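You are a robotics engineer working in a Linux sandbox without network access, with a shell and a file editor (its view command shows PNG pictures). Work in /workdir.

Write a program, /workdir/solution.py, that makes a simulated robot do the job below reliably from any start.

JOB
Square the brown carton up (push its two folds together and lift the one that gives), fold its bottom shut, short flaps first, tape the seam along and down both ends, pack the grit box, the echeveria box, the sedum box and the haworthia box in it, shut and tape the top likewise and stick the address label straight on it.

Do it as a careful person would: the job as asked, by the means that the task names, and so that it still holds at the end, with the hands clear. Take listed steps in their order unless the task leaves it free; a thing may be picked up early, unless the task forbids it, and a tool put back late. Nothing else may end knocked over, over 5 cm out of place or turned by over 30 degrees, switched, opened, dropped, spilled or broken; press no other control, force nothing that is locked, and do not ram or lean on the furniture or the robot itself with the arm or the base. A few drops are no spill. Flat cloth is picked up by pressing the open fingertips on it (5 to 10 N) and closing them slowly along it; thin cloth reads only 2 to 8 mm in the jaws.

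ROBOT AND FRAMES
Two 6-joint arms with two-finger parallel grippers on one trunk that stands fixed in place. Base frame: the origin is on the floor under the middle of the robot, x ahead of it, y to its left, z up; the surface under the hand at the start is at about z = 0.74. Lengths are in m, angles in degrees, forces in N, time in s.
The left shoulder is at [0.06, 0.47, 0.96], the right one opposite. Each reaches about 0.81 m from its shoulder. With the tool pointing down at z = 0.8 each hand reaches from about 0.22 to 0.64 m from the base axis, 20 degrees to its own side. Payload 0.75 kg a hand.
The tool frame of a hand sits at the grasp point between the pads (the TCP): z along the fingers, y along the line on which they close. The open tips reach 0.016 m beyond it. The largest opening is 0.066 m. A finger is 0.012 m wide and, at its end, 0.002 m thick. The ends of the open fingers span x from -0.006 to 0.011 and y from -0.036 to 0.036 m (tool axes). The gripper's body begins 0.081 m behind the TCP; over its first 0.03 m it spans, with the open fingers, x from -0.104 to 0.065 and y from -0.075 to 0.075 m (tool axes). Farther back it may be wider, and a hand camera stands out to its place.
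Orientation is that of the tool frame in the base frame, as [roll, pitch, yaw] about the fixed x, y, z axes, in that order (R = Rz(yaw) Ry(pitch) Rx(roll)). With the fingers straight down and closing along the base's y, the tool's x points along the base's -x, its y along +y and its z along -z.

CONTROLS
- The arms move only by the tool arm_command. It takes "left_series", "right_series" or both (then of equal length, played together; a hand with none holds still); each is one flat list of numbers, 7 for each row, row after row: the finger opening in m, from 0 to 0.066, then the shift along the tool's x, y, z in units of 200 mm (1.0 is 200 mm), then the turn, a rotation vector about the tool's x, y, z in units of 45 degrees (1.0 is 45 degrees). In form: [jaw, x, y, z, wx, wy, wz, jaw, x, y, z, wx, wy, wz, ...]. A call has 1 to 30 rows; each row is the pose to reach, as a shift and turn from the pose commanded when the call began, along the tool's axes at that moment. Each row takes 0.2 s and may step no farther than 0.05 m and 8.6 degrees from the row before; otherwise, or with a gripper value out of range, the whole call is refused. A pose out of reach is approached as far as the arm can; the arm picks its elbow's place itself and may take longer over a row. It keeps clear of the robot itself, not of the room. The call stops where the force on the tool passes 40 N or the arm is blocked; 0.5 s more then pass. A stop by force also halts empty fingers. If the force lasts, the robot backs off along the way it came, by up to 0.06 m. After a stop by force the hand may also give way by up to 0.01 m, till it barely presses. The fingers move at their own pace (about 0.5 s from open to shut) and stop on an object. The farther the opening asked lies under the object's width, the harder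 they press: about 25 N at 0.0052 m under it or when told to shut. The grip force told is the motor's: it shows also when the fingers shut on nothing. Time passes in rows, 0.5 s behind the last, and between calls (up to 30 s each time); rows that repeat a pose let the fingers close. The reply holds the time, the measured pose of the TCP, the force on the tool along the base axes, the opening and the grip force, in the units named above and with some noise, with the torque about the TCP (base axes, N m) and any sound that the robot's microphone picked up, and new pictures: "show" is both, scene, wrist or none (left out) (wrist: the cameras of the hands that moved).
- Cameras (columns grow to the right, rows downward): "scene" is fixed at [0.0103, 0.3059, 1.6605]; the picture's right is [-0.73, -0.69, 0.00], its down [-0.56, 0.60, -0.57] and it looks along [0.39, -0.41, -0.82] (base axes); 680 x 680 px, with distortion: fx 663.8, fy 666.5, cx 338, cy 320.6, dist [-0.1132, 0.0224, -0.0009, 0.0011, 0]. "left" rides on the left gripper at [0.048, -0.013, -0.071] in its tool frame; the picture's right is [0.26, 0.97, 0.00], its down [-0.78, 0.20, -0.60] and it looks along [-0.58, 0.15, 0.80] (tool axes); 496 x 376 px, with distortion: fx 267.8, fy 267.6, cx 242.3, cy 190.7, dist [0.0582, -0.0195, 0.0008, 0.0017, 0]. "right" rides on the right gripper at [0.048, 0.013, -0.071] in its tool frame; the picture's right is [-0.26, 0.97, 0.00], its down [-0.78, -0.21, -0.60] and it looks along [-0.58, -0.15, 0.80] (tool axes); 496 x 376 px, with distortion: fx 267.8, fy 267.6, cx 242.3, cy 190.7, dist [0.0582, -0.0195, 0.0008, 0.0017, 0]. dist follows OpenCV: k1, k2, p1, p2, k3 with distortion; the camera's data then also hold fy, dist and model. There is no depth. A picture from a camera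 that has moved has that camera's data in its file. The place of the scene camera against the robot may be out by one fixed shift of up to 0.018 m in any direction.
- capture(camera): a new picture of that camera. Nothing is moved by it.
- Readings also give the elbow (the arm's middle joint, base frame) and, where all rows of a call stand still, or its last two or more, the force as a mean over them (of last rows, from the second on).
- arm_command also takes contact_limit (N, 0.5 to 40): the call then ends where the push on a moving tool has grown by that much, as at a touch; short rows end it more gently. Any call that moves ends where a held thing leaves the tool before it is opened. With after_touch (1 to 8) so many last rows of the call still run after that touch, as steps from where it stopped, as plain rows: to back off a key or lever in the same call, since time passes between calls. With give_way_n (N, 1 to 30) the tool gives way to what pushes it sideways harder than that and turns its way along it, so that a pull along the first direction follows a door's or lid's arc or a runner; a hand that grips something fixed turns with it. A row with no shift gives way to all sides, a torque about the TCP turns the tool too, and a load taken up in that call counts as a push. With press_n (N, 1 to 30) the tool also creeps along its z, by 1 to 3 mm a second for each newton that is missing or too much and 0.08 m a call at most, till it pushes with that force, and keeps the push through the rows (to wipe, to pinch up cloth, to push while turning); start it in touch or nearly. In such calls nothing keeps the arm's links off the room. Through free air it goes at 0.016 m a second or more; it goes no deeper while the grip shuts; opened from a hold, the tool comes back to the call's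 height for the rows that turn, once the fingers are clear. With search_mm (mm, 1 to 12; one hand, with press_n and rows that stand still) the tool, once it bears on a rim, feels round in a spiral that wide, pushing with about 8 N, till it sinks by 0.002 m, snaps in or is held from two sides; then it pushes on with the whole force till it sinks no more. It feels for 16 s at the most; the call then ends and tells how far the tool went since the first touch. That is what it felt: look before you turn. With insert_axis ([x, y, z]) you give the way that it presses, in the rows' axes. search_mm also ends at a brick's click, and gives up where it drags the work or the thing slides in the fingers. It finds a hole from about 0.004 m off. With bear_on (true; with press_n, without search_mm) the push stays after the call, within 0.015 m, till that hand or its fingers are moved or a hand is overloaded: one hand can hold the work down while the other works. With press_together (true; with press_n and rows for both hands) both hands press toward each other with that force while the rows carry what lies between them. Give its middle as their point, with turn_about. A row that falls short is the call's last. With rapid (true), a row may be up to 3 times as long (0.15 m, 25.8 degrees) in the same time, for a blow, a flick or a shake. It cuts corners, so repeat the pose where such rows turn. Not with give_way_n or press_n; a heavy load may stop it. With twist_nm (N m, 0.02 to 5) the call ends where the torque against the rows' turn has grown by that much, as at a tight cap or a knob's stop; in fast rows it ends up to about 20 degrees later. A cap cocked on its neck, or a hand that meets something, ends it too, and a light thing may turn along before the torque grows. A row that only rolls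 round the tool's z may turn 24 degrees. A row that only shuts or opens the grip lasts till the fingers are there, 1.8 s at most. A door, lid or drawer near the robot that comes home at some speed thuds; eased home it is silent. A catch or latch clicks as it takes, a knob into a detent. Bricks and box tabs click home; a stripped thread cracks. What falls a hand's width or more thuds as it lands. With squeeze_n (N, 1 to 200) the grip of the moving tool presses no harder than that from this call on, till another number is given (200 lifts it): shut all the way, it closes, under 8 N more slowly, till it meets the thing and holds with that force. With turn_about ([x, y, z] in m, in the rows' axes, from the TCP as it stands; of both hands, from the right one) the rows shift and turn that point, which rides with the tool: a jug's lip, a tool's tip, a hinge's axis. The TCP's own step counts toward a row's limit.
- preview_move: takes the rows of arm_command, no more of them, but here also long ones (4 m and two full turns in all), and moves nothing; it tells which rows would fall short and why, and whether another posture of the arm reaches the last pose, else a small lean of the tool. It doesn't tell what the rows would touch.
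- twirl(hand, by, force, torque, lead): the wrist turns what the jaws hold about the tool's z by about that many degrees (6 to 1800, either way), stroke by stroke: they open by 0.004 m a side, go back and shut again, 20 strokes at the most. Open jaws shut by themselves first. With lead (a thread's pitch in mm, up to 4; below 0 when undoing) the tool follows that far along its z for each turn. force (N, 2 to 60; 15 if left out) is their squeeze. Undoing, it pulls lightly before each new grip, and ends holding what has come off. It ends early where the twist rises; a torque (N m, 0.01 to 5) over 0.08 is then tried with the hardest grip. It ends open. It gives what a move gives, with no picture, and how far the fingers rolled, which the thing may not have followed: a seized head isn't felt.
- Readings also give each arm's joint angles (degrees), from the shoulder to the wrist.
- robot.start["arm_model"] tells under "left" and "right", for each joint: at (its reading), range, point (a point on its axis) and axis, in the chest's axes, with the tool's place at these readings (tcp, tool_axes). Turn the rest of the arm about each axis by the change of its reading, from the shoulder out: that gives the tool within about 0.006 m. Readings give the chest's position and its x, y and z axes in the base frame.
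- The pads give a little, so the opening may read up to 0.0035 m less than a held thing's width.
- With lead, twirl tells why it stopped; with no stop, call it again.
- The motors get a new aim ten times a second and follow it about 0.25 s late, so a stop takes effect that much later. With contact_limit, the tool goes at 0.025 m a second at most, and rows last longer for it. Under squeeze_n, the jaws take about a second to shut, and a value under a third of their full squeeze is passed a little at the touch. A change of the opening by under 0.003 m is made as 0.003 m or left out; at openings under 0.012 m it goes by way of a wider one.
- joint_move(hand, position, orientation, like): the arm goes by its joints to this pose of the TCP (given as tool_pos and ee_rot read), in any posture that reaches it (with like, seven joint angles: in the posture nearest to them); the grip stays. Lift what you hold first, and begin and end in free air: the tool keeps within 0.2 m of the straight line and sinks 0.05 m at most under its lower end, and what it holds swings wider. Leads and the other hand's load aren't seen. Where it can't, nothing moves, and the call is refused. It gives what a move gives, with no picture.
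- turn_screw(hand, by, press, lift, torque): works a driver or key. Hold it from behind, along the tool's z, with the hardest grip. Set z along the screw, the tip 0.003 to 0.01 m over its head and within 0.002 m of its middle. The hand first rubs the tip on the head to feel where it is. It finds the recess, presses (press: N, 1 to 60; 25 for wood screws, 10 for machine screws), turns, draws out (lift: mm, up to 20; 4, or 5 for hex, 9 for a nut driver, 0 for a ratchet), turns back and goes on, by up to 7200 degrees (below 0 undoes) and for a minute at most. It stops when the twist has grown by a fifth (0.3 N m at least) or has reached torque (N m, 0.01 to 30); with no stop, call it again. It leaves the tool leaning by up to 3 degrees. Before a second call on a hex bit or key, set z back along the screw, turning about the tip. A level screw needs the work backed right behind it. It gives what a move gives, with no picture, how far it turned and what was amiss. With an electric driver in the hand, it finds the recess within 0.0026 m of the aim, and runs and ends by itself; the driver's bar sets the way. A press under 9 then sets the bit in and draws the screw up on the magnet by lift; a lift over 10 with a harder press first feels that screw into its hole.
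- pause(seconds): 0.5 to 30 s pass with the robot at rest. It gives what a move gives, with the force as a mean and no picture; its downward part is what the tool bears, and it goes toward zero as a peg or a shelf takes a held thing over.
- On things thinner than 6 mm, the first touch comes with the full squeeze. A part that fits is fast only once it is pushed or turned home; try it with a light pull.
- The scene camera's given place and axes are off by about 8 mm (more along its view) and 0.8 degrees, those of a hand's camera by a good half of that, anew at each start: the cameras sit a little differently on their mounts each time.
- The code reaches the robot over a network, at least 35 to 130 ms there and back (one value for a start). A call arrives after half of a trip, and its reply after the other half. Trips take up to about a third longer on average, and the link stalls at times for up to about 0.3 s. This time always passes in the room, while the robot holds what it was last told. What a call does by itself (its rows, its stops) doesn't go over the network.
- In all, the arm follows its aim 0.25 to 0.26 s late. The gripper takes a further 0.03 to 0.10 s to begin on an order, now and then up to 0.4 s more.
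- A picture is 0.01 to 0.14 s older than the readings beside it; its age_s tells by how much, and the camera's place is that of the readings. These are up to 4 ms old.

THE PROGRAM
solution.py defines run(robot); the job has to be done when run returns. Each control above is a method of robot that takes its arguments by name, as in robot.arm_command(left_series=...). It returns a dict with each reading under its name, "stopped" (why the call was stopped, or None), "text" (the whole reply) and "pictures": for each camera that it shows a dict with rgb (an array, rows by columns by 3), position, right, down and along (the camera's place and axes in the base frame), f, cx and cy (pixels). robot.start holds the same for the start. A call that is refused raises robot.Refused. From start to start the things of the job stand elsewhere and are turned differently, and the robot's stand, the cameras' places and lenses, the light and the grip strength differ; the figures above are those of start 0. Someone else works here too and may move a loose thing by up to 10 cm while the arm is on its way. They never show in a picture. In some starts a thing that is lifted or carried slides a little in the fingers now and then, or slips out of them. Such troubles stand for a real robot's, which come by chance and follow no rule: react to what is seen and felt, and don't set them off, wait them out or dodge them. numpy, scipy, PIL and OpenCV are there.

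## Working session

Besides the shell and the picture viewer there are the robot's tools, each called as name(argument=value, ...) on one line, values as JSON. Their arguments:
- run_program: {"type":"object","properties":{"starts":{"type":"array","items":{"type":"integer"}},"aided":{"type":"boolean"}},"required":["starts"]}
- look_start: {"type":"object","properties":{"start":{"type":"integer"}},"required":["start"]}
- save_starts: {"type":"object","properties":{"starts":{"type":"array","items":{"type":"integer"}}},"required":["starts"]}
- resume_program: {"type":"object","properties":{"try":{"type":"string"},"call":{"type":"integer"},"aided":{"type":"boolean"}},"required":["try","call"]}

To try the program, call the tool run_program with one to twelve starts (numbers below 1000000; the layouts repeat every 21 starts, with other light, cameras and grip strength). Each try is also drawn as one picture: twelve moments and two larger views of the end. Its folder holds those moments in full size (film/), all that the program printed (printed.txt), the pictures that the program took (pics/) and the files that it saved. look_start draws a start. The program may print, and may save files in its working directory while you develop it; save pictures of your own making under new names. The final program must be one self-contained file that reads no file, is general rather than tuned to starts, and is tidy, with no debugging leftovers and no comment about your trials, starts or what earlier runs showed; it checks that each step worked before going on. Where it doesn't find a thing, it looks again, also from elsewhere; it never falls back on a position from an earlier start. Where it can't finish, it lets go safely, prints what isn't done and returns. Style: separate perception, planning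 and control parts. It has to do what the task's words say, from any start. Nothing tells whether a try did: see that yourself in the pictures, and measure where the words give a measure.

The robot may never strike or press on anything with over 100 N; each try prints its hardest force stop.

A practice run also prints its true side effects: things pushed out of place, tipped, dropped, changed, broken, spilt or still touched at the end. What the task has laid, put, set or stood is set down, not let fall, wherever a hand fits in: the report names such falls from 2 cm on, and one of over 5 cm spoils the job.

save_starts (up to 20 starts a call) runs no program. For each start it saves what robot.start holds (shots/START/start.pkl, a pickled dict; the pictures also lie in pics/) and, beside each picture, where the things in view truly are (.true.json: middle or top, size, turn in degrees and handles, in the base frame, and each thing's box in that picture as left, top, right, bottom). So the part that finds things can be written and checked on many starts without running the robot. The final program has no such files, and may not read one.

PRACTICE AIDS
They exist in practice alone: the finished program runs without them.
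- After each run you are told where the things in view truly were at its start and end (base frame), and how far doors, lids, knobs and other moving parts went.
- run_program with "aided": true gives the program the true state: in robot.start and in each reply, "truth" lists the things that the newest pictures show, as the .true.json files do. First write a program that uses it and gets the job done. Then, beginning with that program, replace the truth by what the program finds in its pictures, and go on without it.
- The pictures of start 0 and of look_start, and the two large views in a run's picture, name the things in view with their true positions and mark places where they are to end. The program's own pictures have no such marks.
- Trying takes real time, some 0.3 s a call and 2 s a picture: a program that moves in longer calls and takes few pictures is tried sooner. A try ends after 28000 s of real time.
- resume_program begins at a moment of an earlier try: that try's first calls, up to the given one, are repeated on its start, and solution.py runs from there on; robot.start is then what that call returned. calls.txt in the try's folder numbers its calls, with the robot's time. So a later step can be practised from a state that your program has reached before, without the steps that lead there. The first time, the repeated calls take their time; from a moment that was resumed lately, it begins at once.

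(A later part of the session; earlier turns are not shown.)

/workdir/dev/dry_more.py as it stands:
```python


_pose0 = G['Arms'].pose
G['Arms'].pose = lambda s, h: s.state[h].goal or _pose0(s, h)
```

```bash
cd /workdir; sed -n 330,430p src/5_job.py; grep -n "update" dev/*.py; cat dev/harness.py
```

```text
        effort = 0.02
        for _ in range(12):
            flat = self.things["flat"]
            place = squaring_place(flat, gun_blocks(self.things["gun"]) + [feeder_of(self.things["label"])],
                                   [self.things[name] for name in self.boxes()], effort)
            if place is None:
                break
            if self.put_one_aside(squaring_lane(lower_wall(place)) + slide_track(flat, place) + WORK_AREA):
                continue
            if place is flat:
                return
            ways = sliding_ways(flat, place, Room(self.blocks("flat")))
            if self.approach("flat", **ways):
                for part, speed in ((slice(2), 0.1), (slice(2, 6), 0.03), (slice(6, 7), 0.1)):
                    self.arms.move(**{hand: way[part] for hand, way in ways.items()}, speed=speed, spin=12)
                self.things["flat"], effort = place, 2 * effort
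                self.search("flat")
        raise Failure("there is no room to square the carton")

    def open_flat(self, jaw, force):
        """Push the folds together and lift the right one, if it gives."""
        arms = self.arms
        self.place_flat()
        base = lower_wall(self.things["flat"])
        legs = pushing_legs(base, jaw)
        whole = legs + [lifting_leg(base, jaw, (20, 55, 90)), dict(right=overbending_ways(base)[0])]
        if not self.approach("flat", **{hand: goals_of(whole, hand) for hand in HANDS}):
            return
        arms.perform(legs)
        tips = [(arms.pose(hand).tip - base.centre) @ base.R for hand in HANDS]
        base = self.base = replace(base, centre=base.at((tips[0][0] + tips[1][0] - WIDTH) / 2, 0, 0))
        span = norm(tips[1] - tips[0])
        if span > FLAT[0] - 0.008:
            arms.move(**lifting_leg(base, jaw, (5, 6, 6.5, 7, 12, 20, 28), force))
        if 0.006 < span - norm(arms.pose("right").tip - arms.pose("left").tip) < 0.035:
            del self.things["flat"]
            self.raise_fold(base, 34)
        else:
            arms.move(left=fold_stop(base, 0, jaw), right=fold_pusher(base, 0.27, 0.012, 0), speed=0.03)
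            arms.move(right=[fold_pusher(base, 0.285, z, 0) for z in (0.012, 0.09)], speed=0.06)
            arms.move(left=leaving_stop(arms.goal("left"), base), speed=0.08)
            self.search("flat")

    def raise_fold(self, base, start):
        """Begins with the hands at the folds and the carton open to the angle `start`."""
        arms, (bend, off) = self.arms, overbending_ways(base)
        self.scene.carton = Carton("lying", pose_of(base))
        angles = [start] + [angle for angle in (40, 48, 55, 60, 70, 78, 84, 90, 93) if angle > start]
        arms.move(**lifting_leg(base, arms.goal("left").jaw, angles))
        arms.move(left=leaving_stop(arms.goal("left"), base), speed=0.05)
        self.park("left")
        arms.move(right=bend, speed=0.03)
        arms.pause(12)
        arms.move(right=off, speed=0.04)
        arms.end_trail("right")
        self.see_carton()

    def reopen(self):
        """Raise the fold of a carton that has sagged back."""
        seen = standing_at(self.carton.pose, np.zeros(3))
        seen = replace(seen, centre=seen.at(WIDTH / 2 * sin(self.carton.skew), 0, 0))
        back = np.clip((self.base.centre - seen.centre) @ seen.R[:, 0], 0, 0.12)
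        base, start = replace(seen, centre=seen.at(back, 0, 0)), min(84 + self.carton.skew, 75)
        self.clear(squaring_lane(seen))
        legs = catching_legs(seen, base, start)
        whole = legs + [lifting_leg(base, 0.0037, (start, 90)), dict(right=overbending_ways(base)[0])]
        self.begin(**{hand: goals_of(whole, hand) for hand in HANDS})
        self.arms.perform(legs)
        self.raise_fold(base, start)

    def square(self):
        for jaw, force in ((0.0037, 15), (0.003, 20), (0.0045, 20), (0.0037, 22)):
            if self.carton is None:
                self.open_flat(jaw, force)
        check(self.carton, "the flat carton does not open")
        if self.carton.skew < -7:
            self.reopen()
        check(abs(self.carton.skew) < 10, "the carton is not square")

    def stand(self):
        if self.carton.stance != "lying":
            return
        self.clear(WORK_AREA)
        arms, lying = self.arms, self.carton
        enter, carry, leave = standing_ways(self.rim, WORK_PLACE)
        self.begin(right=enter + carry + leave)
        arms.move(right=enter[1:], speed=0.08)
        check(arms.grip("right", 0.0) > 0.001, "the fingers have missed the carton's wall")
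        arms.move(right=carry[:-1], speed=0.08, spin=25)
        arms.move(right=carry[-1], speed=0.03)
        self.scene.carton = Carton("bottom up", pose_of(WORK_PLACE), lying.skew)
        self.let_go("right", *leave, jaw=0.03)
        self.see_carton(lying)
        check(self.carton.stance != "lying", "the carton does not stand")

    def centre_carton(self):
        """Slide the standing carton back to the work place, if it has left that."""
        place = pose_of(WORK_PLACE)
        if is_near(self.carton.pose, place, 0.022, 8):
            return
        self.clear(WORK_AREA)
dev/dry.py:25:                r.update(o)
dev/dry.py:41:G['Scene'].find = find; G['Scene'].refit = lambda s, name, views: (s.things[name], 2); G['Scene'].update = lambda *a: None
dev/mot.py:14:        s.last.update(r); s.n += count
import pickle as _pk, types as _ty, time as _time, sys as _sys, traceback as _tb
np.set_printoptions(precision=4, suppress=True, linewidth=170)
_G = globals()
class _P(_pk.Pickler):
    def persistent_id(s, o):
        if o is DEV.robot: return 'robot'
        if isinstance(o, type) and _G.get(o.__name__) is o and o.__module__ == Goal.__module__: return 'cls:' + o.__name__
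class _U(_pk.Unpickler):
    def persistent_load(s, k): return DEV.robot if k == 'robot' else _G[k[4:]]
DEV = _ty.SimpleNamespace(robot=None, n=0, truth={}, root=None, mem={}, views=[], stage='', dry=False, watch=True, depth=0, file=None)
def log(*a):
    if DEV.dry: return
    if DEV.file is None: DEV.file = open('log.txt', 'w', buffering=1)
    DEV.file.write(' '.join(map(str, (DEV.n,) + a)) + '\n')
def dev_save():
    if DEV.dry: return
    with open('st.pkl', 'ab') as f:
        import io; b = io.BytesIO(); _P(b).dump((DEV.root, DEV.truth, DEV.mem)); _pk.dump((DEV.n, b.getvalue()), f)
def dev_load(robot, run, n):
    import glob, io
    DEV.robot = robot; DEV.n = n
    with open('/workdir/runs/%sst.pkl' % run if run.endswith('/') else glob.glob('/workdir/runs/%s*/st.pkl' % run)[0], 'rb') as f:
        while True:
            k, b = _pk.load(f)
            if k == n: break
    DEV.root, DEV.truth, DEV.mem = _U(io.BytesIO(b)).load()
    c = DEV.root.arms.calibration
    if not hasattr(c, 'casts'): c.casts = dict(left=vec(-0.1, 0.12), right=vec(0, 0.05), scene=vec(-0.02, 0.08))
    a = DEV.root.arms
    if not hasattr(a, 'trail'): a.trail, a.heard = [], ''; DEV.root.__class__ = Job
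    return DEV.root
def dev_new(robot):
    DEV.robot = robot; dev_note(robot.start); j = DEV.root = JOB(robot)
    for k in ('pictures', 'truth'): j.arms.reading.pop(k, None)
    return j
def dev_note(r):
    for t in r.get('truth') or []:
        k = t['name'].replace('brown carton ', ''); old = DEV.truth.get(k)
        if old and 'centre' in t and 'now' not in t and 'centre' in old and norm(vec(*t['centre']) - old['centre']) > 0.012 and DEV.root is not None:
            d = min(norm(DEV.root.arms.pose(h).p - old['centre']) for h in HANDS)
            if k != 'red tape gun' or 'gun' in DEV.root.things: log('   MOVED', k, old['centre'], old.get('yaw'), '->', t['centre'], t.get('yaw'), 'tilt', t.get('tilt'), 'since', old['n'], 'hand %.2f' % d)
        DEV.truth[k] = dict(t, n=DEV.n)
_call, _view, _move, _lead = Arms.call, Arms.view, Arms.move, Arms.lead
def _dev_call(self, name, **kw):
    if DEV.root is not None: dev_save()
    try: r = _call(self, name, **kw)
    except Exception as e: log('   REFUSED', name, str(e)[:200]); raise
    DEV.n += 1; dev_note(r); self.reading.pop('pictures', None); self.reading.pop('truth', None); DEV.last = r
    odd = {k: x for k, x in r.items() if k not in ('text', 'truth', 'pictures', 'time', 'taken') and x is not None and not k.startswith(('left_', 'right_', 'chest', 'left joints', 'right joints', 'stops so', 'stopped in'))}
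    if odd: log('   ODD', name, str(odd)[:200])
    return r
def _dev_view(self, name, tag='', quick=False):
    settled = self.settled
    if quick: self.settled = True
    v = _view(self, name); picture = DEV.last['pictures'][name]
    if quick: self.settled = settled
    DEV.views.append(dict(n=DEV.n, stage=DEV.stage, tag=tag or _sys._getframe(1).f_code.co_name.replace('view_from', _sys._getframe(2).f_code.co_name), quick=quick, name=name, told=v.told, K=v.K, dist=picture['dist'], read={h: self.read_joints(h) for h in HANDS}, jaw={h: self.opening(h) for h in HANDS}, truth=dict(DEV.truth), sum=int(np.asarray(picture['rgb']).astype(np.int64).sum())))
    return v
def tube():
    t = DEV.truth; L, R_ = vec(*t['left wall']['centre']), vec(*t['right wall']['centre'])
    X = unit(R_ - L); Z = -vec(*t['left wall']['axis']); Z = unit(Z - X * (Z @ X))
    return (L + R_) / 2, np.column_stack([X, np.cross(Z, X), Z])
def flaps(which=''):
    return ' '.join('%s=%d%s' % (''.join(w[0] for w in k.split()), round(t['now']), '' if DEV.n - t.get('n', 0) < 4 else '?') for k, t in sorted(DEV.truth.items()) if 'now' in t and (which in k or k == 'left wall'))
def mm(v): return '[%s]' % ' '.join('%d' % round(1000 * x) for x in v)
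def true_text():
    try: c, K = tube()
    except KeyError: return ''
    j = DEV.root; top = j.carton is not None and j.carton.stance == 'upright'
    return '| %s %.0f Z%s %s' % (mm(c), heading(K[:, 0]), '[%.1f %.1f %.1f]' % tuple(K[:, 2]), flaps('top' if top else 'bottom'))
def true_gun(a):
    g = DEV.truth['red tape gun']; P = a.pose('right'); c, h = ((vec(*x) - P.p) @ P.R for x in (g['centre'], g['handles'][0]))
    u = unit(c - h); z = unit(np.cross(u, vec(0, -1, 0))); T = np.column_stack([u, np.cross(z, u), z]) @ rz(-10.3)
    return Block(c, T, GUN), DEV.n - g['n'] < 2
def tell(a, tag, hands):
    if DEV.dry: return
    if DEV.watch: a.view('scene', tag, True)
    log(tag, *['%s e%s F%s w%.0f' % (h[0].upper(), mm(a.pose(h).p - a.goal(h).p), mm(a.force(h) / 1000), 1000 * a.opening(h)) for h in hands], true_roller(a) if tag.startswith('roll') else true_text())
def _wrap(f):
    def g(self, *a, **k):
        fr = _sys._getframe(1); small = fr.f_code.co_name == 'grip' and fr.f_back.f_code.co_name == 'reach'
        while fr.f_code.co_name in ('grip', 'shift', 'perform'): fr = fr.f_back
        DEV.depth += 1
        try: return f(self, *a, **k)
        finally:
            DEV.depth -= 1
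            if not DEV.depth and not small: tell(self, fr.f_code.co_name, [h for h in HANDS if h in k])
    return g
Arms.call, Arms.view, Arms.move, Arms.lead = _dev_call, _dev_view, _wrap(_move), _wrap(_lead)
def _spy(name, text):
    f = _G[name]
    def g(*a, **k):
        t = _time.time(); r = f(*a, **k)
        if not DEV.dry: log('  ', name, text(r, *a), '%.1fs' % (_time.time() - t))
        return r
    _G[name] = g
def _pose(p): return '%s %.1f' % (mm(p[:2]), p[2])
_spy('find_carton', lambda r, *a: '%s skew %.0f flaps %s sure %.2f %s' % (_pose(r[0].pose), r[0].skew, np.round(r[0].flaps), r[1], true_text()))
def _gun_text(r, *a):
    s = 'roller %s was %s sure %.2f' % (mm(r[0].at(*ROLLER)), mm(a[2].at(*ROLLER)), r[1])
    if 'red tape gun' in DEV.truth: b, fresh = true_gun(DEV.root.arms); s += ' true %s %s' % (mm(b.at(*ROLLER)), fresh)
    return s
_spy('find_held_gun', _gun_text)
_spy('best_transfer', lambda r, *a: r and '%s %s to %s' % (r[0], r[1], _pose(pose_of(r[2]))))
_spy('squaring_place', lambda r, *a: r and '%s -> %s' % (_pose(pose_of(lower_wall(a[0]))), _pose(pose_of(lower_wall(r)))))
TRUE = dict({k: k + ' box' for k in BOX_SIZES}, gun='red tape gun', label='address label')
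_search = Scene.search
def _dev_search(self, name, views, poses):
    b, s = _search(self, name, views, poses); t = DEV.truth.get(TRUE.get(name))
    e = 'err %s %.0f' % (mm(b.centre[:2] - t['centre'][:2]), wrap(b.yaw - t['yaw'], 180)) if t else ''
    log('   see', name, _sys._getframe(1).f_code.co_name, _sys._getframe(2).f_code.co_name, len(views), _pose(pose_of(b)), 'sure %.2f' % s, e)
    return b, s
Scene.search = _dev_search
def stage(j, name, *args):
    DEV.stage = name; log('==', name, 't=%.0f' % j.arms.reading['time']); return getattr(j, name)(*args)
def run(robot):
    t = _time.time()
    try: trial(robot)
    except Exception as e:
        if DEV.dry: raise
        log(_tb.format_exc()); print('FAILED in', DEV.stage, repr(e)[:150])
    finally:
        if DEV.root is not None:
            dev_save(); print('end at call', DEV.n, 'real %.0f s' % (_time.time() - t))
            if not DEV.dry: _pk.dump((DEV.root.arms.calibration.x, DEV.views), open('views.pkl', 'wb'))
JOB = Job
_spy('tape_share', lambda r, *a: '%s end %s views %d' % (r, a[2:3], len(a[0])))
_spy('box_share', lambda r, *a: '%s %.2f' % (a[1], r))
_spy('find_label', lambda r, *a: '%s sure %.2f true %s' % (_pose(pose_of(r[0])), r[1], [DEV.truth.get('address label', {}).get(k) for k in ('centre', 'yaw')]))
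def print(*a):
    import builtins
    if _sys.exc_info()[0] not in (None, Failure):
        if DEV.dry: raise
        log(_tb.format_exc())
    log('!!', *a); builtins.print(DEV.n, *a)
def flow(j, first=0, last=99):
    for k, (what, step) in list(enumerate(j.steps()))[first:last]:
        DEV.stage = what; DEV.mem['step'] = k; log('==', k, what, 't=%.0f' % j.arms.reading['time'])
        if not j.attempt(what, step, getattr(DEV, 'tries', 4)): print('GAVE UP at step', k); return
    print('ALL DONE')
def dev_resume(robot, *runs):
    """find the saved state that matches robot.start among these runs (prefixes)"""
    import glob, io
    DEV.robot = robot
    if DEV.dry: return dev_load(robot, *DRY)
    best = None
    for f in [f for r in runs for f in glob.glob('/workdir/runs/%s*/calls.txt' % r)]:
        for line in open(f):
            w = line.split()
            if len(w) > 2 and w[0].isdigit() and abs(float(w[1]) - robot.start['time']) < 2.5:
                try: j = dev_load(robot, f.split('/')[-2] + '/', int(w[0]))
                except (EOFError, IndexError): continue
                d = sum(np.abs(np.array(j.arms.reading[h + '_joint angles']) - robot.start[h + '_joint angles']).max() for h in HANDS) + abs(j.arms.reading['time'] - robot.start['time'])
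                if best is None or d <= best[0]: best = d, f.split('/')[-2] + '/', int(w[0])
    j = dev_load(robot, *best[1:]); log('resumed', best); return j
def true_roller(a):
    b, fresh = true_gun(a); P = a.pose('right'); c, K = tube(); rim = DEV.root.rim
    X = K[:, 0] * np.sign(K[:, 0] @ rim.R[:, 0]); R = rz(heading(X)); top = vec(c[0], c[1], rim.centre[2])
    return 'roller true %s%s est %s tool %s' % (mm((P.p + P.R @ b.at(*ROLLER) - top) @ R), '' if fresh else '?', mm((P.p + P.R @ DEV.root.held_gun.at(*ROLLER) - rim.centre) @ rim.R), mm(b.at(*ROLLER)))
```

```bash
cd /workdir; sed -i "s/G\['Scene'\].update = lambda \*a: None/G['Scene'].update = lambda *a: []/" dev/dry.py; time ./go 19 12; cat dev/dry.py
```

```text
   MOCK: arms 24 mm apart after call 446
812 ALL DONE
812 end at call 812 real 21 s
dry run ok, calls up to 812
"""run solution.py against an ideal mock robot (catches errors and reach failures)"""
import sys; sys.path.insert(0, '/workdir/dev')
import runpy, os, sys, pickle, numpy as np, io, contextlib
from scipy.spatial.transform import Rotation
os.makedirs('/tmp/dry', exist_ok=True); os.chdir('/tmp/dry')
G = runpy.run_path('/workdir/solution.py'); G = G['run'].__globals__
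START = pickle.load(open('/workdir/shots/13/start.pkl', 'rb'))
class Mock:
    class Refused(Exception): pass
    start = START; width = 0.021
    def arms(s):
        r = G['DEV'].root; return getattr(r, 'arms', r)
    def out(s, h, p, R, jaw, near):
        q = G['inverse_near'](h, p, R, near)
        if q is None: print('   MOCK: out of reach', h, p); q = near
        return {h + '_tool_pos': list(p), h + '_ee_rot': list(Rotation.from_matrix(R).as_euler('xyz', True)), h + '_joint angles': list(np.insert(q, 2, 0)), h + '_grip_width': jaw or s.width}
    def arm_command(s, **k):
        r = {'stopped': None}; a = s.arms()
        if 'squeeze_n' in k: s.width = 0.0465 if k['squeeze_n'] < 100 else 0.021
        for h in ('left', 'right'):
            if h + '_series' in k:
                rows = np.reshape(k[h + '_series'], (-1, 7)); st = a.state[h].sent; q = a.read_joints(h); assert len(rows) <= 30
                for row in rows:
                    p, R = st.p + st.R @ row[1:4] * 0.2, st.R @ G['turned'](row[4:] * 45); o = s.out(h, p, R, row[0], q); q = np.delete(o[h + '_joint angles'], 2)
                r.update(o)
        s.check(r)
        return r
    def check(s, r):
        a = s.arms(); q = {h: np.delete(r.get(h + '_joint angles', a.reading[h + '_joint angles']), 2) + a.calibration.offsets(h) for h in ('left', 'right')}
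        L, R = (G['body_spheres'](h, q[h], a.state[h].sent.jaw) for h in q); g = (G['cdist'](L[0], R[0]) - L[1][:, None] - R[1]).min()
        if g < 0.03: print('   MOCK: arms %.0f mm apart after call' % (g * 1000), G['DEV'].n + 1)
    def joint_move(s, hand, position, orientation, like):
        return dict(s.out(hand, np.array(position), Rotation.from_euler('xyz', orientation, True).as_matrix(), s.arms().opening(hand), np.delete(like, 2)), stopped=None)
    def capture(s, camera): return {'pictures': START['pictures'], 'stopped': None}
    def pause(s, seconds): return {'stopped': None}
G['DEV'].dry = True; G['Calibration'].solve = G['Calibration'].balance = lambda *a: True
Block, vec = G['Block'], G['vec']
TH = {k: Block(*b) for k, b in pickle.load(open('/workdir/tmp/gauged.pkl', 'rb'))[int(sys.argv[1]) if sys.argv[1:] else 13].items()}
G['find_table'] = lambda v: Block(vec(0.6, -0.2, 0.24), np.eye(3), vec(0.7, 1.3, 1))
def find(s, name, views, reach=None): s.things.setdefault(name, TH[name]); return True
G['Scene'].find = find; G['Scene'].refit = lambda s, name, views: (s.things[name], 2); G['Scene'].update = lambda *a: []
G['Scene'].uncluttered = lambda s, v: list(v); G['find_carton'] = lambda v, c, *a, **k: (c, 2); G['find_held_gun'] = lambda v, t, h: (h, 2)
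G['tape_share'] = G['box_share'] = lambda *a: 1; G['find_label'] = lambda v, p, h: (Block(vec(0, 0, 0), G['rz'](p[len(p) // 2][2]), G['LABEL']), 2); G['CardCover'].__init__ = lambda *a: None; G['CardCover'].score = lambda *a: 0
exec(open('/workdir/dev/dry_more.py').read())
G['run'](Mock()); print('dry run ok, calls up to', G['DEV'].n)
real	0m21.385s
user	0m19.457s
sys	0m0.542s
```

run_program(starts=[31,13,15,14,18,32,33,25], aided=true)

```text
start 31: the program ran to its end; ended at 1303 s after 1001 calls; force stops 0; side effects: none; picture: runs/078_start31/film.png
truly, at the start (base frame, m): brown carton middle [0.44, -0.105, 0.742], turned -76.0 degrees; grit box middle [0.581, 0.243, 0.756], turned -111.0 degrees; brown carton inside top [0.399, -0.115, 0.818], turned -76.0 degrees; echeveria box middle [0.383, 0.095, 0.76], turned -169.0 degrees; sedum box middle [0.444, 0.252, 0.76], turned 82.0 degrees; haworthia box middle [0.525, 0.133, 0.76], turned 48.0 degrees; address label middle [0.667, 0.105, 0.815], turned -87.0 degrees; brown carton left bottom flap middle [0.352, -0.091, 0.748], turned to 0.0 degrees (shut 90.0, open 0.0); brown carton front bottom flap middle [0.356, -0.126, 0.742], turned to 0.0 degrees (shut 90.0, open 0.0); brown carton left wall middle [0.432, -0.071, 0.748], turned to 2.0 degrees (shut 90.0, open 0.0); brown carton back bottom flap middle [0.392, -0.271, 0.751], turned to 0.0 degrees (shut 90.0, open 0.0); brown carton back wall middle [0.476, -0.25, 0.751], turned to 178.0 degrees (shut 90.0, open 0.0); brown carton left top flap middle [0.512, -0.051, 0.748], turned to 0.0 degrees (shut 90.0, open 0.0); brown carton front top flap middle [0.524, -0.084, 0.742], turned to 0.0 degrees (shut 90.0, open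 0.0); brown carton right bottom flap middle [0.405, -0.304, 0.744], turned to -0.0 degrees (shut 90.0, open 0.0); brown carton right wall middle [0.485, -0.285, 0.744], turned to 2.0 degrees (shut 90.0, open 0.0)
truly, at the end (base frame, m): brown carton middle [0.473, -0.101, 0.79], turned -45.0 degrees; address label middle [0.437, -0.126, 0.84], turned -137.0 degrees; brown carton right top flap middle [0.469, -0.204, 0.834], turned to 90.0 degrees (shut 90.0, open 0.0); brown carton back top flap middle [0.387, -0.178, 0.838], turned to 90.2 degrees (shut 90.0, open 0.0); brown carton back wall middle [0.36, -0.205, 0.79], turned to 87.9 degrees (shut 90.0, open 0.0); brown carton right wall middle [0.495, -0.233, 0.79], turned to 92.1 degrees (shut 90.0, open 0.0); red tape gun middle [0.603, -0.531, 0.769], turned 0.0 degrees
truly, parts that move: brown carton left bottom flap turns from 90 (shut) to 0 (open) degrees: 0 at the start, 0 to 132.7 on the way, 89.7 at the end; brown carton front bottom flap turns from 90 (shut) to 0 (open) degrees: 0 at the start, -2.2 to 90.3 on the way, 90 at the end; brown carton left wall turns from 90 (shut) to 0 (open) degrees: 2 at the start, 2 to 135 on the way, 92.1 at the end; brown carton back bottom flap turns from 90 (shut) to 0 (open) degrees: 0 at the start, -3.2 to 90.3 on the way, 90 at the end; brown carton back wall turns from 90 (shut) to 0 (open) degrees: 178 at the start, 45 to 178 on the way, 87.9 at the end; brown carton left top flap turns from 90 (shut) to 0 (open) degrees: 0 at the start, 0 to 127.1 on the way, 90 at the end; brown carton front top flap turns from 90 (shut) to 0 (open) degrees: 0 at the start, -56.7 to 90.3 on the way, 90.3 at the end; brown carton right bottom flap turns from 90 (shut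) to 0 (open) degrees: -0 at the start, -0 to 132.9 on the way, 89.7 at the end
1001 ALL DONE
1001 end at call 1001 real 1479 s

start 13: the program ran to its end; ended at 1370 s after 1123 calls; force stops 0; side effects: none; picture: runs/078_start13/film.png
truly, at the start (base frame, m): brown carton middle [0.43, -0.155, 0.742], turned -90.0 degrees; grit box middle [0.615, -0.047, 0.756], turned 151.0 degrees; brown carton inside top [0.388, -0.155, 0.818], turned -90.0 degrees; echeveria box middle [0.28, 0.183, 0.76], turned 100.0 degrees; sedum box middle [0.469, 0.041, 0.76], turned 115.0 degrees; haworthia box middle [0.427, 0.211, 0.76], turned -160.0 degrees; address label middle [0.578, 0.07, 0.815], turned -90.0 degrees; brown carton left bottom flap middle [0.348, -0.12, 0.748], turned to 0.0 degrees (shut 90.0, open 0.0); brown carton front bottom flap middle [0.344, -0.155, 0.742], turned to 0.0 degrees (shut 90.0, open 0.0); brown carton left wall middle [0.43, -0.12, 0.748], turned to 2.0 degrees (shut 90.0, open 0.0); brown carton left top flap middle [0.512, -0.12, 0.748], turned to 0.0 degrees (shut 90.0, open 0.0); brown carton back bottom flap middle [0.344, -0.305, 0.751], turned to 0.0 degrees (shut 90.0, open 0.0); brown carton front top flap middle [0.516, -0.155, 0.742], turned to 0.0 degrees (shut 90.0, open 0.0); brown carton back wall middle [0.43, -0.305, 0.751], turned to 178.0 degrees (shut 90.0, open 0.0); brown carton right bottom flap middle [0.347, -0.34, 0.744], turned to -0.0 degrees (shut 90.0, open 0.0); brown carton right wall middle [0.43, -0.34, 0.744], turned to 2.0 degrees (shut 90.0, open 0.0)
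truly, at the end (base frame, m): brown carton middle [0.463, -0.111, 0.79], turned -45.0 degrees; address label middle [0.43, -0.136, 0.84], turned -135.0 degrees; red tape gun middle [0.481, -0.561, 0.769], turned 9.0 degrees; brown carton right top flap middle [0.46, -0.214, 0.834], turned to 90.0 degrees (shut 90.0, open 0.0); brown carton back top flap middle [0.377, -0.189, 0.838], turned to 90.2 degrees (shut 90.0, open 0.0); brown carton back wall middle [0.35, -0.215, 0.79], turned to 88.0 degrees (shut 90.0, open 0.0); brown carton right wall middle [0.486, -0.242, 0.79], turned to 92.0 degrees (shut 90.0, open 0.0); brown carton front top flap middle [0.436, -0.138, 0.838], turned to 90.3 degrees (shut 90.0, open 0.0)
truly, parts that move: brown carton left bottom flap turns from 90 (shut) to 0 (open) degrees: 0 at the start, 0 to 135.6 on the way, 89.7 at the end; brown carton front bottom flap turns from 90 (shut) to 0 (open) degrees: 0 at the start, -0.1 to 90.3 on the way, 90 at the end; brown carton left wall turns from 90 (shut) to 0 (open) degrees: 2 at the start, 2 to 135 on the way, 92 at the end; brown carton left top flap turns from 90 (shut) to 0 (open) degrees: 0 at the start, 0 to 127 on the way, 90 at the end; brown carton back bottom flap turns from 90 (shut) to 0 (open) degrees: 0 at the start, -3.4 to 90.3 on the way, 90 at the end; brown carton front top flap turns from 90 (shut) to 0 (open) degrees: 0 at the start, -56 to 90.3 on the way, 90.3 at the end; brown carton back wall turns from 90 (shut) to 0 (open) degrees: 178 at the start, 45 to 178 on the way, 88 at the end; brown carton right bottom flap turns from 90 (shut) to 0 (open) degrees: -0 at the start, -0 to 131.9 on the way, 89.7 at the end
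1123 ALL DONE
1123 end at call 1123 real 1573 s

start 15: the program ran to its end; ended at 1265 s after 1031 calls; force stops 0; side effects: none; picture: runs/078_start15/film.png
truly, at the start (base frame, m): brown carton middle [0.48, -0.155, 0.742], turned -90.0 degrees; grit box middle [0.39, 0.123, 0.756], turned 133.0 degrees; brown carton inside top [0.438, -0.155, 0.818], turned -90.0 degrees; echeveria box middle [0.631, 0.172, 0.76], turned -7.0 degrees; sedum box middle [0.515, 0.208, 0.76], turned 31.0 degrees; haworthia box middle [0.513, 0.071, 0.76], turned 163.0 degrees; address label middle [0.628, 0.07, 0.815], turned -90.0 degrees; brown carton left bottom flap middle [0.398, -0.12, 0.748], turned to 0.0 degrees (shut 90.0, open 0.0); brown carton front bottom flap middle [0.394, -0.155, 0.742], turned to 0.0 degrees (shut 90.0, open 0.0); label feeder middle [0.661, 0.07, 0.777], turned -90.0 degrees; brown carton left wall middle [0.48, -0.12, 0.748], turned to 2.0 degrees (shut 90.0, open 0.0); brown carton back bottom flap middle [0.394, -0.305, 0.751], turned to 0.0 degrees (shut 90.0, open 0.0); brown carton right bottom flap middle [0.397, -0.34, 0.744], turned to -0.0 degrees (shut 90.0, open 0.0); brown carton left top flap middle [0.562, -0.12, 0.748], turned to 0.0 degrees (shut 90.0, open 0.0); brown carton back wall middle [0.48, -0.305, 0.751], turned to 178.0 degrees (shut 90.0, open 0.0)
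truly, at the end (base frame, m): brown carton middle [0.468, -0.112, 0.79], turned -45.0 degrees; address label middle [0.435, -0.139, 0.84], turned -134.0 degrees; red tape gun middle [0.532, -0.561, 0.769], turned 12.0 degrees; brown carton right top flap middle [0.466, -0.215, 0.834], turned to 90.0 degrees (shut 90.0, open 0.0); brown carton back top flap middle [0.383, -0.189, 0.838], turned to 90.2 degrees (shut 90.0, open 0.0); brown carton back wall middle [0.356, -0.216, 0.79], turned to 87.7 degrees (shut 90.0, open 0.0); brown carton right wall middle [0.491, -0.243, 0.79], turned to 92.3 degrees (shut 90.0, open 0.0)
truly, parts that move: brown carton left bottom flap turns from 90 (shut) to 0 (open) degrees: 0 at the start, 0 to 137.7 on the way, 89.7 at the end; brown carton front bottom flap turns from 90 (shut) to 0 (open) degrees: 0 at the start, -2.1 to 90.3 on the way, 90 at the end; brown carton left wall turns from 90 (shut) to 0 (open) degrees: 2 at the start, 2 to 135 on the way, 92.3 at the end; brown carton back bottom flap turns from 90 (shut) to 0 (open) degrees: 0 at the start, -2 to 90.3 on the way, 90 at the end; brown carton right bottom flap turns from 90 (shut) to 0 (open) degrees: -0 at the start, -0.1 to 131.3 on the way, 89.7 at the end; brown carton left top flap turns from 90 (shut) to 0 (open) degrees: 0 at the start, 0 to 127 on the way, 90 at the end; brown carton back wall turns from 90 (shut) to 0 (open) degrees: 178 at the start, 45 to 178 on the way, 87.7 at the end; brown carton right wall turns from 90 (shut) to 0 (open) degrees: 2 at the start, 2 to 135 on the way, 92.3 at the end
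1031 ALL DONE
1031 end at call 1031 real 1468 s

start 14: the program ran to its end; ended at 1445 s after 1115 calls; force stops 0; side effects: none; picture: runs/078_start14/film.png
truly, at the start (base frame, m): brown carton middle [0.49, -0.086, 0.742], turned -94.0 degrees; grit box middle [0.445, 0.189, 0.756], turned 165.0 degrees; brown carton inside top [0.448, -0.083, 0.818], turned -94.0 degrees; echeveria box middle [0.421, 0.079, 0.76], turned 0.0 degrees; sedum box middle [0.336, 0.214, 0.76], turned 69.0 degrees; haworthia box middle [0.547, 0.096, 0.76], turned -31.0 degrees; address label middle [0.669, 0.128, 0.815], turned -74.0 degrees; brown carton left bottom flap middle [0.41, -0.045, 0.748], turned to 0.0 degrees (shut 90.0, open 0.0); brown carton front bottom flap middle [0.404, -0.079, 0.742], turned to 0.0 degrees (shut 90.0, open 0.0); brown carton back bottom flap middle [0.393, -0.229, 0.751], turned to 0.0 degrees (shut 90.0, open 0.0); brown carton left wall middle [0.492, -0.051, 0.748], turned to 2.0 degrees (shut 90.0, open 0.0); brown carton right bottom flap middle [0.394, -0.264, 0.744], turned to -0.0 degrees (shut 90.0, open 0.0); brown carton back wall middle [0.479, -0.235, 0.751], turned to 178.0 degrees (shut 90.0, open 0.0); brown carton right wall middle [0.476, -0.27, 0.744], turned to 2.0 degrees (shut 90.0, open 0.0); brown carton left top flap middle [0.575, -0.057, 0.748], turned to 0.0 degrees (shut 90.0, open 0.0); brown carton front top flap middle [0.576, -0.092, 0.742], turned to 0.0 degrees (shut 90.0, open 0.0)
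truly, at the end (base frame, m): brown carton middle [0.468, -0.101, 0.79], turned -42.0 degrees; address label middle [0.439, -0.13, 0.84], turned -132.0 degrees; brown carton back top flap middle [0.387, -0.183, 0.838], turned to 90.2 degrees (shut 90.0, open 0.0); brown carton right top flap middle [0.471, -0.204, 0.834], turned to 90.0 degrees (shut 90.0, open 0.0); red tape gun middle [0.573, -0.533, 0.769], turned 16.0 degrees; brown carton back wall middle [0.361, -0.212, 0.79], turned to 87.9 degrees (shut 90.0, open 0.0); brown carton right wall middle [0.498, -0.231, 0.79], turned to 92.1 degrees (shut 90.0, open 0.0); brown carton front top flap middle [0.443, -0.129, 0.838], turned to 90.3 degrees (shut 90.0, open 0.0)
truly, parts that move: brown carton left bottom flap turns from 90 (shut) to 0 (open) degrees: 0 at the start, 0 to 133.6 on the way, 89.7 at the end; brown carton front bottom flap turns from 90 (shut) to 0 (open) degrees: 0 at the start, -0.6 to 90.3 on the way, 90 at the end; brown carton back bottom flap turns from 90 (shut) to 0 (open) degrees: 0 at the start, -3.7 to 90.3 on the way, 90 at the end; brown carton left wall turns from 90 (shut) to 0 (open) degrees: 2 at the start, 2 to 135 on the way, 92.1 at the end; brown carton right bottom flap turns from 90 (shut) to 0 (open) degrees: -0 at the start, -0 to 131.5 on the way, 89.7 at the end; brown carton back wall turns from 90 (shut) to 0 (open) degrees: 178 at the start, 45 to 178 on the way, 87.9 at the end; brown carton right wall turns from 90 (shut) to 0 (open) degrees: 2 at the start, 2 to 135 on the way, 92.1 at the end; brown carton left top flap turns from 90 (shut) to 0 (open) degrees: 0 at the start, 0 to 127 on the way, 90 at the end
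891 Could not shut and tape the top: the flaps do not lie flat.
939 Could not shut and tape the top: the flaps do not lie flat.
1115 ALL DONE
1115 end at call 1115 real 1606 s

start 18: the program ran to its end; ended at 1325 s after 1011 calls; force stops 0; side effects: none; picture: runs/078_start18/film.png
truly, at the start (base frame, m): brown carton middle [0.489, -0.033, 0.742], turned -74.0 degrees; grit box middle [0.289, 0.307, 0.756], turned -157.0 degrees; brown carton inside top [0.449, -0.045, 0.818], turned -74.0 degrees; echeveria box middle [0.346, 0.147, 0.76], turned -1.0 degrees; sedum box middle [0.482, 0.316, 0.76], turned -99.0 degrees; haworthia box middle [0.502, 0.221, 0.76], turned -12.0 degrees; address label middle [0.632, 0.138, 0.815], turned -81.0 degrees; brown carton left bottom flap middle [0.4, -0.022, 0.748], turned to 0.0 degrees (shut 90.0, open 0.0); brown carton front bottom flap middle [0.406, -0.057, 0.742], turned to 0.0 degrees (shut 90.0, open 0.0); brown carton left wall middle [0.479, 0.001, 0.748], turned to 2.0 degrees (shut 90.0, open 0.0); brown carton back bottom flap middle [0.449, -0.201, 0.751], turned to 0.0 degrees (shut 90.0, open 0.0); brown carton left top flap middle [0.558, 0.024, 0.748], turned to 0.0 degrees (shut 90.0, open 0.0); brown carton back wall middle [0.532, -0.176, 0.751], turned to 178.0 degrees (shut 90.0, open 0.0); brown carton right bottom flap middle [0.463, -0.233, 0.744], turned to -0.0 degrees (shut 90.0, open 0.0); brown carton front top flap middle [0.572, -0.008, 0.742], turned to 0.0 degrees (shut 90.0, open 0.0); brown carton right wall middle [0.542, -0.21, 0.744], turned to 2.0 degrees (shut 90.0, open 0.0)
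truly, at the end (base frame, m): brown carton middle [0.462, -0.109, 0.79], turned -45.0 degrees; address label middle [0.427, -0.136, 0.84], turned -136.0 degrees; brown carton right top flap middle [0.458, -0.212, 0.834], turned to 89.9 degrees (shut 90.0, open 0.0); brown carton back top flap middle [0.376, -0.186, 0.838], turned to 90.2 degrees (shut 90.0, open 0.0); red tape gun middle [0.55, -0.417, 0.769], turned 28.0 degrees; brown carton back wall middle [0.349, -0.213, 0.79], turned to 87.7 degrees (shut 90.0, open 0.0); brown carton right wall middle [0.484, -0.24, 0.79], turned to 92.3 degrees (shut 90.0, open 0.0)
truly, parts that move: brown carton left bottom flap turns from 90 (shut) to 0 (open) degrees: 0 at the start, 0 to 137.2 on the way, 89.7 at the end; brown carton front bottom flap turns from 90 (shut) to 0 (open) degrees: 0 at the start, -1.7 to 90.3 on the way, 90 at the end; brown carton left wall turns from 90 (shut) to 0 (open) degrees: 2 at the start, 2 to 135 on the way, 92.3 at the end; brown carton back bottom flap turns from 90 (shut) to 0 (open) degrees: 0 at the start, -2.3 to 90.3 on the way, 90 at the end; brown carton left top flap turns from 90 (shut) to 0 (open) degrees: 0 at the start, 0 to 127 on the way, 89.9 at the end; brown carton back wall turns from 90 (shut) to 0 (open) degrees: 178 at the start, 45 to 178 on the way, 87.7 at the end; brown carton right bottom flap turns from 90 (shut) to 0 (open) degrees: -0 at the start, -0 to 131.5 on the way, 89.7 at the end; brown carton front top flap turns from 90 (shut) to 0 (open) degrees: 0 at the start, -42.5 to 90.2 on the way, 90.2 at the end
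1011 ALL DONE
1011 end at call 1011 real 1499 s

start 32: the program ran to its end; ended at 1259 s after 1003 calls; force stops 0; side effects: none; picture: runs/078_start32/film.png
truly, at the start (base frame, m): brown carton middle [0.413, -0.126, 0.742], turned -96.0 degrees; grit box middle [0.463, 0.155, 0.756], turned 92.0 degrees; brown carton inside top [0.371, -0.122, 0.818], turned -96.0 degrees; echeveria box middle [0.351, 0.087, 0.76], turned -63.0 degrees; sedum box middle [0.385, 0.266, 0.76], turned -77.0 degrees; haworthia box middle [0.485, 0.033, 0.76], turned 178.0 degrees; address label middle [0.562, 0.193, 0.815], turned -103.0 degrees; brown carton left bottom flap middle [0.335, -0.083, 0.748], turned to 0.0 degrees (shut 90.0, open 0.0); brown carton front bottom flap middle [0.327, -0.118, 0.742], turned to 0.0 degrees (shut 90.0, open 0.0); brown carton left wall middle [0.417, -0.091, 0.748], turned to 2.0 degrees (shut 90.0, open 0.0); brown carton back bottom flap middle [0.313, -0.267, 0.751], turned to 0.0 degrees (shut 90.0, open 0.0); brown carton back wall middle [0.399, -0.276, 0.751], turned to 178.0 degrees (shut 90.0, open 0.0); brown carton right bottom flap middle [0.313, -0.302, 0.744], turned to -0.0 degrees (shut 90.0, open 0.0); brown carton left top flap middle [0.499, -0.099, 0.748], turned to 0.0 degrees (shut 90.0, open 0.0); brown carton front top flap middle [0.499, -0.135, 0.742], turned to 0.0 degrees (shut 90.0, open 0.0); brown carton right wall middle [0.395, -0.311, 0.744], turned to 2.0 degrees (shut 90.0, open 0.0)
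truly, at the end (base frame, m): brown carton middle [0.45, -0.118, 0.79], turned -47.0 degrees; address label middle [0.416, -0.144, 0.84], turned -137.0 degrees; red tape gun middle [0.462, -0.555, 0.769], turned 36.0 degrees; brown carton right top flap middle [0.444, -0.221, 0.834], turned to 90.0 degrees (shut 90.0, open 0.0); brown carton back top flap middle [0.362, -0.193, 0.838], turned to 90.2 degrees (shut 90.0, open 0.0); brown carton back wall middle [0.334, -0.219, 0.79], turned to 87.9 degrees (shut 90.0, open 0.0); brown carton right wall middle [0.469, -0.25, 0.79], turned to 92.1 degrees (shut 90.0, open 0.0); brown carton front top flap middle [0.422, -0.144, 0.838], turned to 90.3 degrees (shut 90.0, open 0.0)
truly, parts that move: brown carton left bottom flap turns from 90 (shut) to 0 (open) degrees: 0 at the start, 0 to 135.7 on the way, 89.7 at the end; brown carton front bottom flap turns from 90 (shut) to 0 (open) degrees: 0 at the start, -3.5 to 90.3 on the way, 90 at the end; brown carton left wall turns from 90 (shut) to 0 (open) degrees: 2 at the start, 2 to 135 on the way, 92.1 at the end; brown carton back bottom flap turns from 90 (shut) to 0 (open) degrees: 0 at the start, -4.3 to 90.3 on the way, 90 at the end; brown carton back wall turns from 90 (shut) to 0 (open) degrees: 178 at the start, 45 to 178 on the way, 87.9 at the end; brown carton right bottom flap turns from 90 (shut) to 0 (open) degrees: -0 at the start, -0 to 128.6 on the way, 89.7 at the end; brown carton left top flap turns from 90 (shut) to 0 (open) degrees: 0 at the start, 0 to 127 on the way, 90 at the end; brown carton front top flap turns from 90 (shut) to 0 (open) degrees: 0 at the start, -33.6 to 90.3 on the way, 90.3 at the end
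1003 ALL DONE
1003 end at call 1003 real 1461 s

start 33: the program ran to its end; ended at 1853 s after 1461 calls; force stops 0; side effects: none; picture: runs/078_start33/film.png
truly, at the start (base frame, m): brown carton middle [0.49, -0.172, 0.742], turned -99.0 degrees; grit box middle [0.367, 0.151, 0.756], turned -27.0 degrees; brown carton inside top [0.449, -0.165, 0.818], turned -99.0 degrees; echeveria box middle [0.391, 0.046, 0.76], turned 121.0 degrees; sedum box middle [0.481, 0.239, 0.76], turned -19.0 degrees; haworthia box middle [0.533, 0.013, 0.76], turned 23.0 degrees; address label middle [0.629, 0.142, 0.815], turned -68.0 degrees; brown carton back bottom flap middle [0.381, -0.305, 0.751], turned to 0.0 degrees (shut 90.0, open 0.0); brown carton front bottom flap middle [0.405, -0.157, 0.742], turned to 0.0 degrees (shut 90.0, open 0.0); brown carton left bottom flap middle [0.415, -0.123, 0.748], turned to 0.0 degrees (shut 90.0, open 0.0); brown carton back wall middle [0.466, -0.319, 0.751], turned to 178.0 degrees (shut 90.0, open 0.0); brown carton left wall middle [0.496, -0.137, 0.748], turned to 2.0 degrees (shut 90.0, open 0.0); brown carton right bottom flap middle [0.379, -0.341, 0.744], turned to -0.0 degrees (shut 90.0, open 0.0); brown carton right wall middle [0.46, -0.354, 0.744], turned to 2.0 degrees (shut 90.0, open 0.0); brown carton back top flap middle [0.551, -0.334, 0.751], turned to 0.0 degrees (shut 90.0, open 0.0); brown carton front top flap middle [0.576, -0.186, 0.742], turned to 0.0 degrees (shut 90.0, open 0.0)
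truly, at the end (base frame, m): brown carton middle [0.436, -0.119, 0.79], turned -31.0 degrees; grit box middle [0.458, -0.178, 0.763], turned -28.0 degrees; sedum box middle [0.43, -0.232, 0.767], turned -30.0 degrees; address label middle [0.629, 0.142, 0.815], turned -68.0 degrees; brown carton back top flap middle [0.368, -0.222, 0.861], turned to 53.0 degrees (shut 90.0, open 0.0); brown carton back wall middle [0.352, -0.248, 0.79], turned to 87.9 degrees (shut 90.0, open 0.0); brown carton right top flap middle [0.458, -0.22, 0.835], turned to 88.5 degrees (shut 90.0, open 0.0); brown carton right wall middle [0.49, -0.241, 0.79], turned to 92.1 degrees (shut 90.0, open 0.0); brown carton front top flap middle [0.422, -0.143, 0.864], turned to 46.8 degrees (shut 90.0, open 0.0); brown carton left top flap middle [0.33, -0.147, 0.835], turned to 88.7 degrees (shut 90.0, open 0.0); red tape gun middle [0.607, -0.598, 0.769], turned 22.0 degrees; brown carton back bottom flap middle [0.372, -0.215, 0.742], turned to 90.0 degrees (shut 90.0, open 0.0)
truly, parts that move: brown carton back bottom flap turns from 90 (shut) to 0 (open) degrees: 0 at the start, -4.5 to 90.3 on the way, 90 at the end; brown carton front bottom flap turns from 90 (shut) to 0 (open) degrees: 0 at the start, -1.1 to 90.3 on the way, 90 at the end; brown carton left bottom flap turns from 90 (shut) to 0 (open) degrees: 0 at the start, 0 to 135.5 on the way, 89.7 at the end; brown carton back wall turns from 90 (shut) to 0 (open) degrees: 178 at the start, 45 to 178 on the way, 87.9 at the end; brown carton left wall turns from 90 (shut) to 0 (open) degrees: 2 at the start, 2 to 135 on the way, 92.1 at the end; brown carton right bottom flap turns from 90 (shut) to 0 (open) degrees: -0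 at the start, -0 to 133 on the way, 89.7 at the end; brown carton right wall turns from 90 (shut) to 0 (open) degrees: 2 at the start, 2 to 135 on the way, 92.1 at the end; brown carton back top flap turns from 90 (shut) to 0 (open) degrees: 0 at the start, -75.1 to 90.3 on the way, 53 at the end
1086 Could not shut and tape the top: the flaps do not lie flat.
1208 Could not shut and tape the top: the tape does not run down the left end.
1373 Could not shut and tape the top: the tape does not run down the left end.
1429 Could not shut and tape the top: the right arm cannot reach [ 0.645 -0.324  0.969].
1461 GAVE UP at step 13
1461 end at call 1461 real 2083 s

start 25: the program ran to its end; ended at 1270 s after 1091 calls; force stops 0; side effects: none; picture: runs/078_start25/film.png
truly, at the start (base frame, m): brown carton middle [0.508, -0.158, 0.742], turned -107.0 degrees; grit box middle [0.435, 0.209, 0.756], turned -75.0 degrees; brown carton inside top [0.468, -0.146, 0.818], turned -107.0 degrees; echeveria box middle [0.396, 0.076, 0.76], turned -23.0 degrees; sedum box middle [0.498, 0.057, 0.76], turned 88.0 degrees; haworthia box middle [0.548, 0.279, 0.76], turned 41.0 degrees; address label middle [0.61, 0.143, 0.815], turned -92.0 degrees; brown carton left bottom flap middle [0.439, -0.1, 0.748], turned to 0.0 degrees (shut 90.0, open 0.0); brown carton front bottom flap middle [0.425, -0.133, 0.742], turned to 0.0 degrees (shut 90.0, open 0.0); brown carton back bottom flap middle [0.382, -0.276, 0.751], turned to 0.0 degrees (shut 90.0, open 0.0); brown carton left wall middle [0.518, -0.124, 0.748], turned to 2.0 degrees (shut 90.0, open 0.0); brown carton right bottom flap middle [0.376, -0.311, 0.744], turned to -0.0 degrees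 (shut 90.0, open 0.0); brown carton back wall middle [0.465, -0.301, 0.751], turned to 178.0 degrees (shut 90.0, open 0.0); brown carton right wall middle [0.455, -0.335, 0.744], turned to 2.0 degrees (shut 90.0, open 0.0); brown carton left top flap middle [0.597, -0.148, 0.748], turned to 0.0 degrees (shut 90.0, open 0.0); label feeder middle [0.643, 0.142, 0.777], turned -92.0 degrees
truly, at the end (base frame, m): brown carton middle [0.477, -0.093, 0.79], turned -45.0 degrees; grit box middle [0.412, 0.201, 0.756], turned -74.0 degrees; echeveria box middle [0.383, 0.29, 0.76], turned 15.0 degrees; sedum box middle [0.47, 0.354, 0.76], turned 105.0 degrees; haworthia box middle [0.548, 0.279, 0.76], turned 41.0 degrees; address label middle [0.61, 0.143, 0.815], turned -92.0 degrees; brown carton back top flap middle [0.346, -0.214, 0.867], turned to -39.7 degrees (shut 90.0, open 0.0); brown carton right top flap middle [0.499, -0.223, 0.872], turned to 1.4 degrees (shut 90.0, open 0.0); red tape gun middle [0.555, -0.528, 0.769], turned -1.0 degrees; brown carton back wall middle [0.363, -0.197, 0.79], turned to 87.6 degrees (shut 90.0, open 0.0); brown carton right wall middle [0.499, -0.224, 0.79], turned to 92.4 degrees (shut 90.0, open 0.0)
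truly, parts that move: brown carton left bottom flap turns from 90 (shut) to 0 (open) degrees: 0 at the start, 0 to 131.7 on the way, 89.9 at the end; brown carton front bottom flap turns from 90 (shut) to 0 (open) degrees: 0 at the start, -0.3 to 90.3 on the way, 90.2 at the end; brown carton back bottom flap turns from 90 (shut) to 0 (open) degrees: 0 at the start, -2.2 to 90.3 on the way, 90.2 at the end; brown carton left wall turns from 90 (shut) to 0 (open) degrees: 2 at the start, 2 to 135 on the way, 92.4 at the end; brown carton right bottom flap turns from 90 (shut) to 0 (open) degrees: -0 at the start, -0 to 126.6 on the way, 89.9 at the end; brown carton back wall turns from 90 (shut) to 0 (open) degrees: 178 at the start, 45 to 178 on the way, 87.6 at the end; brown carton right wall turns from 90 (shut) to 0 (open) degrees: 2 at the start, 2 to 135 on the way, 92.4 at the end; brown carton left top flap turns from 90 (shut) to 0 (open) degrees: 0 at the start, 0 to 1.4 on the way, 1.4 at the end
686 Could not pack the grit box: the grit box could not be packed.
820 Could not pack the grit box: the grit box could not be packed.
954 Could not pack the grit box: the grit box could not be packed.
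1088 Could not pack the grit box: the grit box could not be packed.
1091 GAVE UP at step 7
1091 end at call 1091 real 1395 s
```

```bash
cd /workdir; ./lg 078_start25 530 640 | cut -c1-220 | head -120
```

```text
539 carton [410 -151] -44.8 skew -2 flaps [-1 -2 -59 -2.] sure 1.70 | [415 -149 790] -45 b0 f1 l1 lw=92 r1
541 spread L e[0 -1 7] F[1 -2 2] w0 R e[1 0 2] F[1 0 2] w0 | [415 -149 790] -45 b0 f1 l1 lw=92 r1
549 spread L e[0 -1 5] F[-2 -6 5] w0 R e[-2 -1 0] F[0 2 8] w0 | [416 -149 790] -46 b-70 f-37 l1 lw=92 r1
552 spread L e[0 1 0] F[-3 4 -4] w0 R e[-2 0 -1] F[1 0 -3] w0 | [420 -145 790] -45 b-40 f-20 l1 lw=92 r1
564 carton [416 -148] -45.8 skew -2 flaps [-1 -27 -58 -44.] sure 1.56 | [420 -145 790] -45 b-40 f-20 l1 lw=92 r1
564 label [607 140] -91.5 sure 1.35 true [[0.61, 0.143, 0.815], -92.0]
564 see label refit update 3 [607 140] -91.5 sure 1.35 err [-3 -3] 0
564 see haworthia refit update 3 [546 274] 40.9 sure 1.47 err [-2 -5] -0
564 see sedum refit update 3 [469 350] 103.1 sure 1.40 err [-1 -4] -2
564 see echeveria refit update 3 [381 289] -167.3 sure 1.15 err [-2 -1] -2
564 == 7 pack the grit box t=722
564 best_transfer None
564 best_transfer left Grasp(turn=0, lean=0, tilt=0, offset=np.float64(-0.0)) to [410 200] 105.0
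569 see grit refit shows_at 1 [433 207] 105.0 sure 1.79 err [-2 -2] 0
571 surround L e[2 -2 2] F[0 -1 2] w66 | [420 -145 790] -45 b-40 f-20 l1 lw=92 r1
573 see grit refit shows_at 1 [433 206] 104.6 sure 1.81 err [-2 -3] -0
576 MOVED grit box [0.437, 0.209, 0.756] -74.0 -> [0.434, 0.212, 0.826] -74.0 tilt 1 since 575 hand 0.09
578 MOVED grit box [0.434, 0.212, 0.826] -74.0 -> [0.412, 0.202, 0.828] -75.0 tilt 0 since 577 hand 0.03
581 MOVED grit box [0.412, 0.203, 0.828] -74.0 -> [0.413, 0.202, 0.756] -75.0 tilt 0 since 580 hand 0.06
586 best_transfer None
586 best_transfer left Grasp(turn=0, lean=0, tilt=0, offset=np.float64(-0.0)) to [410 200] 105.0
589 see grit refit shows_at 1 [410 200] 105.0 sure 1.73 err [-2 -3] -1
591 surround L e[-1 -2 2] F[0 -1 2] w66 | [420 -145 790] -45 b-40 f-20 l1 lw=92 r1
593 see grit refit shows_at 1 [410 200] 105.0 sure 1.75 err [-2 -2] -1
596 MOVED grit box [0.411, 0.201, 0.756] -75.0 -> [0.41, 0.203, 0.827] -75.0 tilt 0 since 595 hand 0.09
601 MOVED grit box [0.41, 0.202, 0.828] -75.0 -> [0.413, 0.201, 0.756] -75.0 tilt 0 since 600 hand 0.06
606 best_transfer None
606 best_transfer left Grasp(turn=0, lean=0, tilt=0, offset=np.float64(-0.0)) to [410 200] 105.0
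609 see grit refit shows_at 1 [410 200] 105.0 sure 1.78 err [-2 -1] 0
611 surround L e[0 -2 2] F[0 -1 1] w66 | [420 -145 790] -45 b-40 f-20 l1 lw=92 r1
613 see grit refit shows_at 1 [410 199] 104.6 sure 1.81 err [-2 -2] -0
616 MOVED grit box [0.412, 0.201, 0.756] -75.0 -> [0.409, 0.203, 0.829] -75.0 tilt 0 since 615 hand 0.09
621 MOVED grit box [0.41, 0.202, 0.83] -75.0 -> [0.412, 0.2, 0.756] -75.0 tilt 0 since 620 hand 0.06
626 best_transfer None
626 best_transfer left Grasp(turn=0, lean=0, tilt=0, offset=np.float64(-0.0)) to [410 200] 105.0
629 see grit refit shows_at 1 [410 198] 105.4 sure 1.72 err [-2 -2] 0
631 surround L e[1 -2 2] F[1 0 2] w66 | [420 -145 790] -45 b-40 f-20 l1 lw=92 r1
633 see grit refit shows_at 1 [410 197] 103.9 sure 1.81 err [-2 -3] -1
636 MOVED grit box [0.413, 0.201, 0.756] -75.0 -> [0.41, 0.203, 0.828] -75.0 tilt 1 since 635 hand 0.09
```

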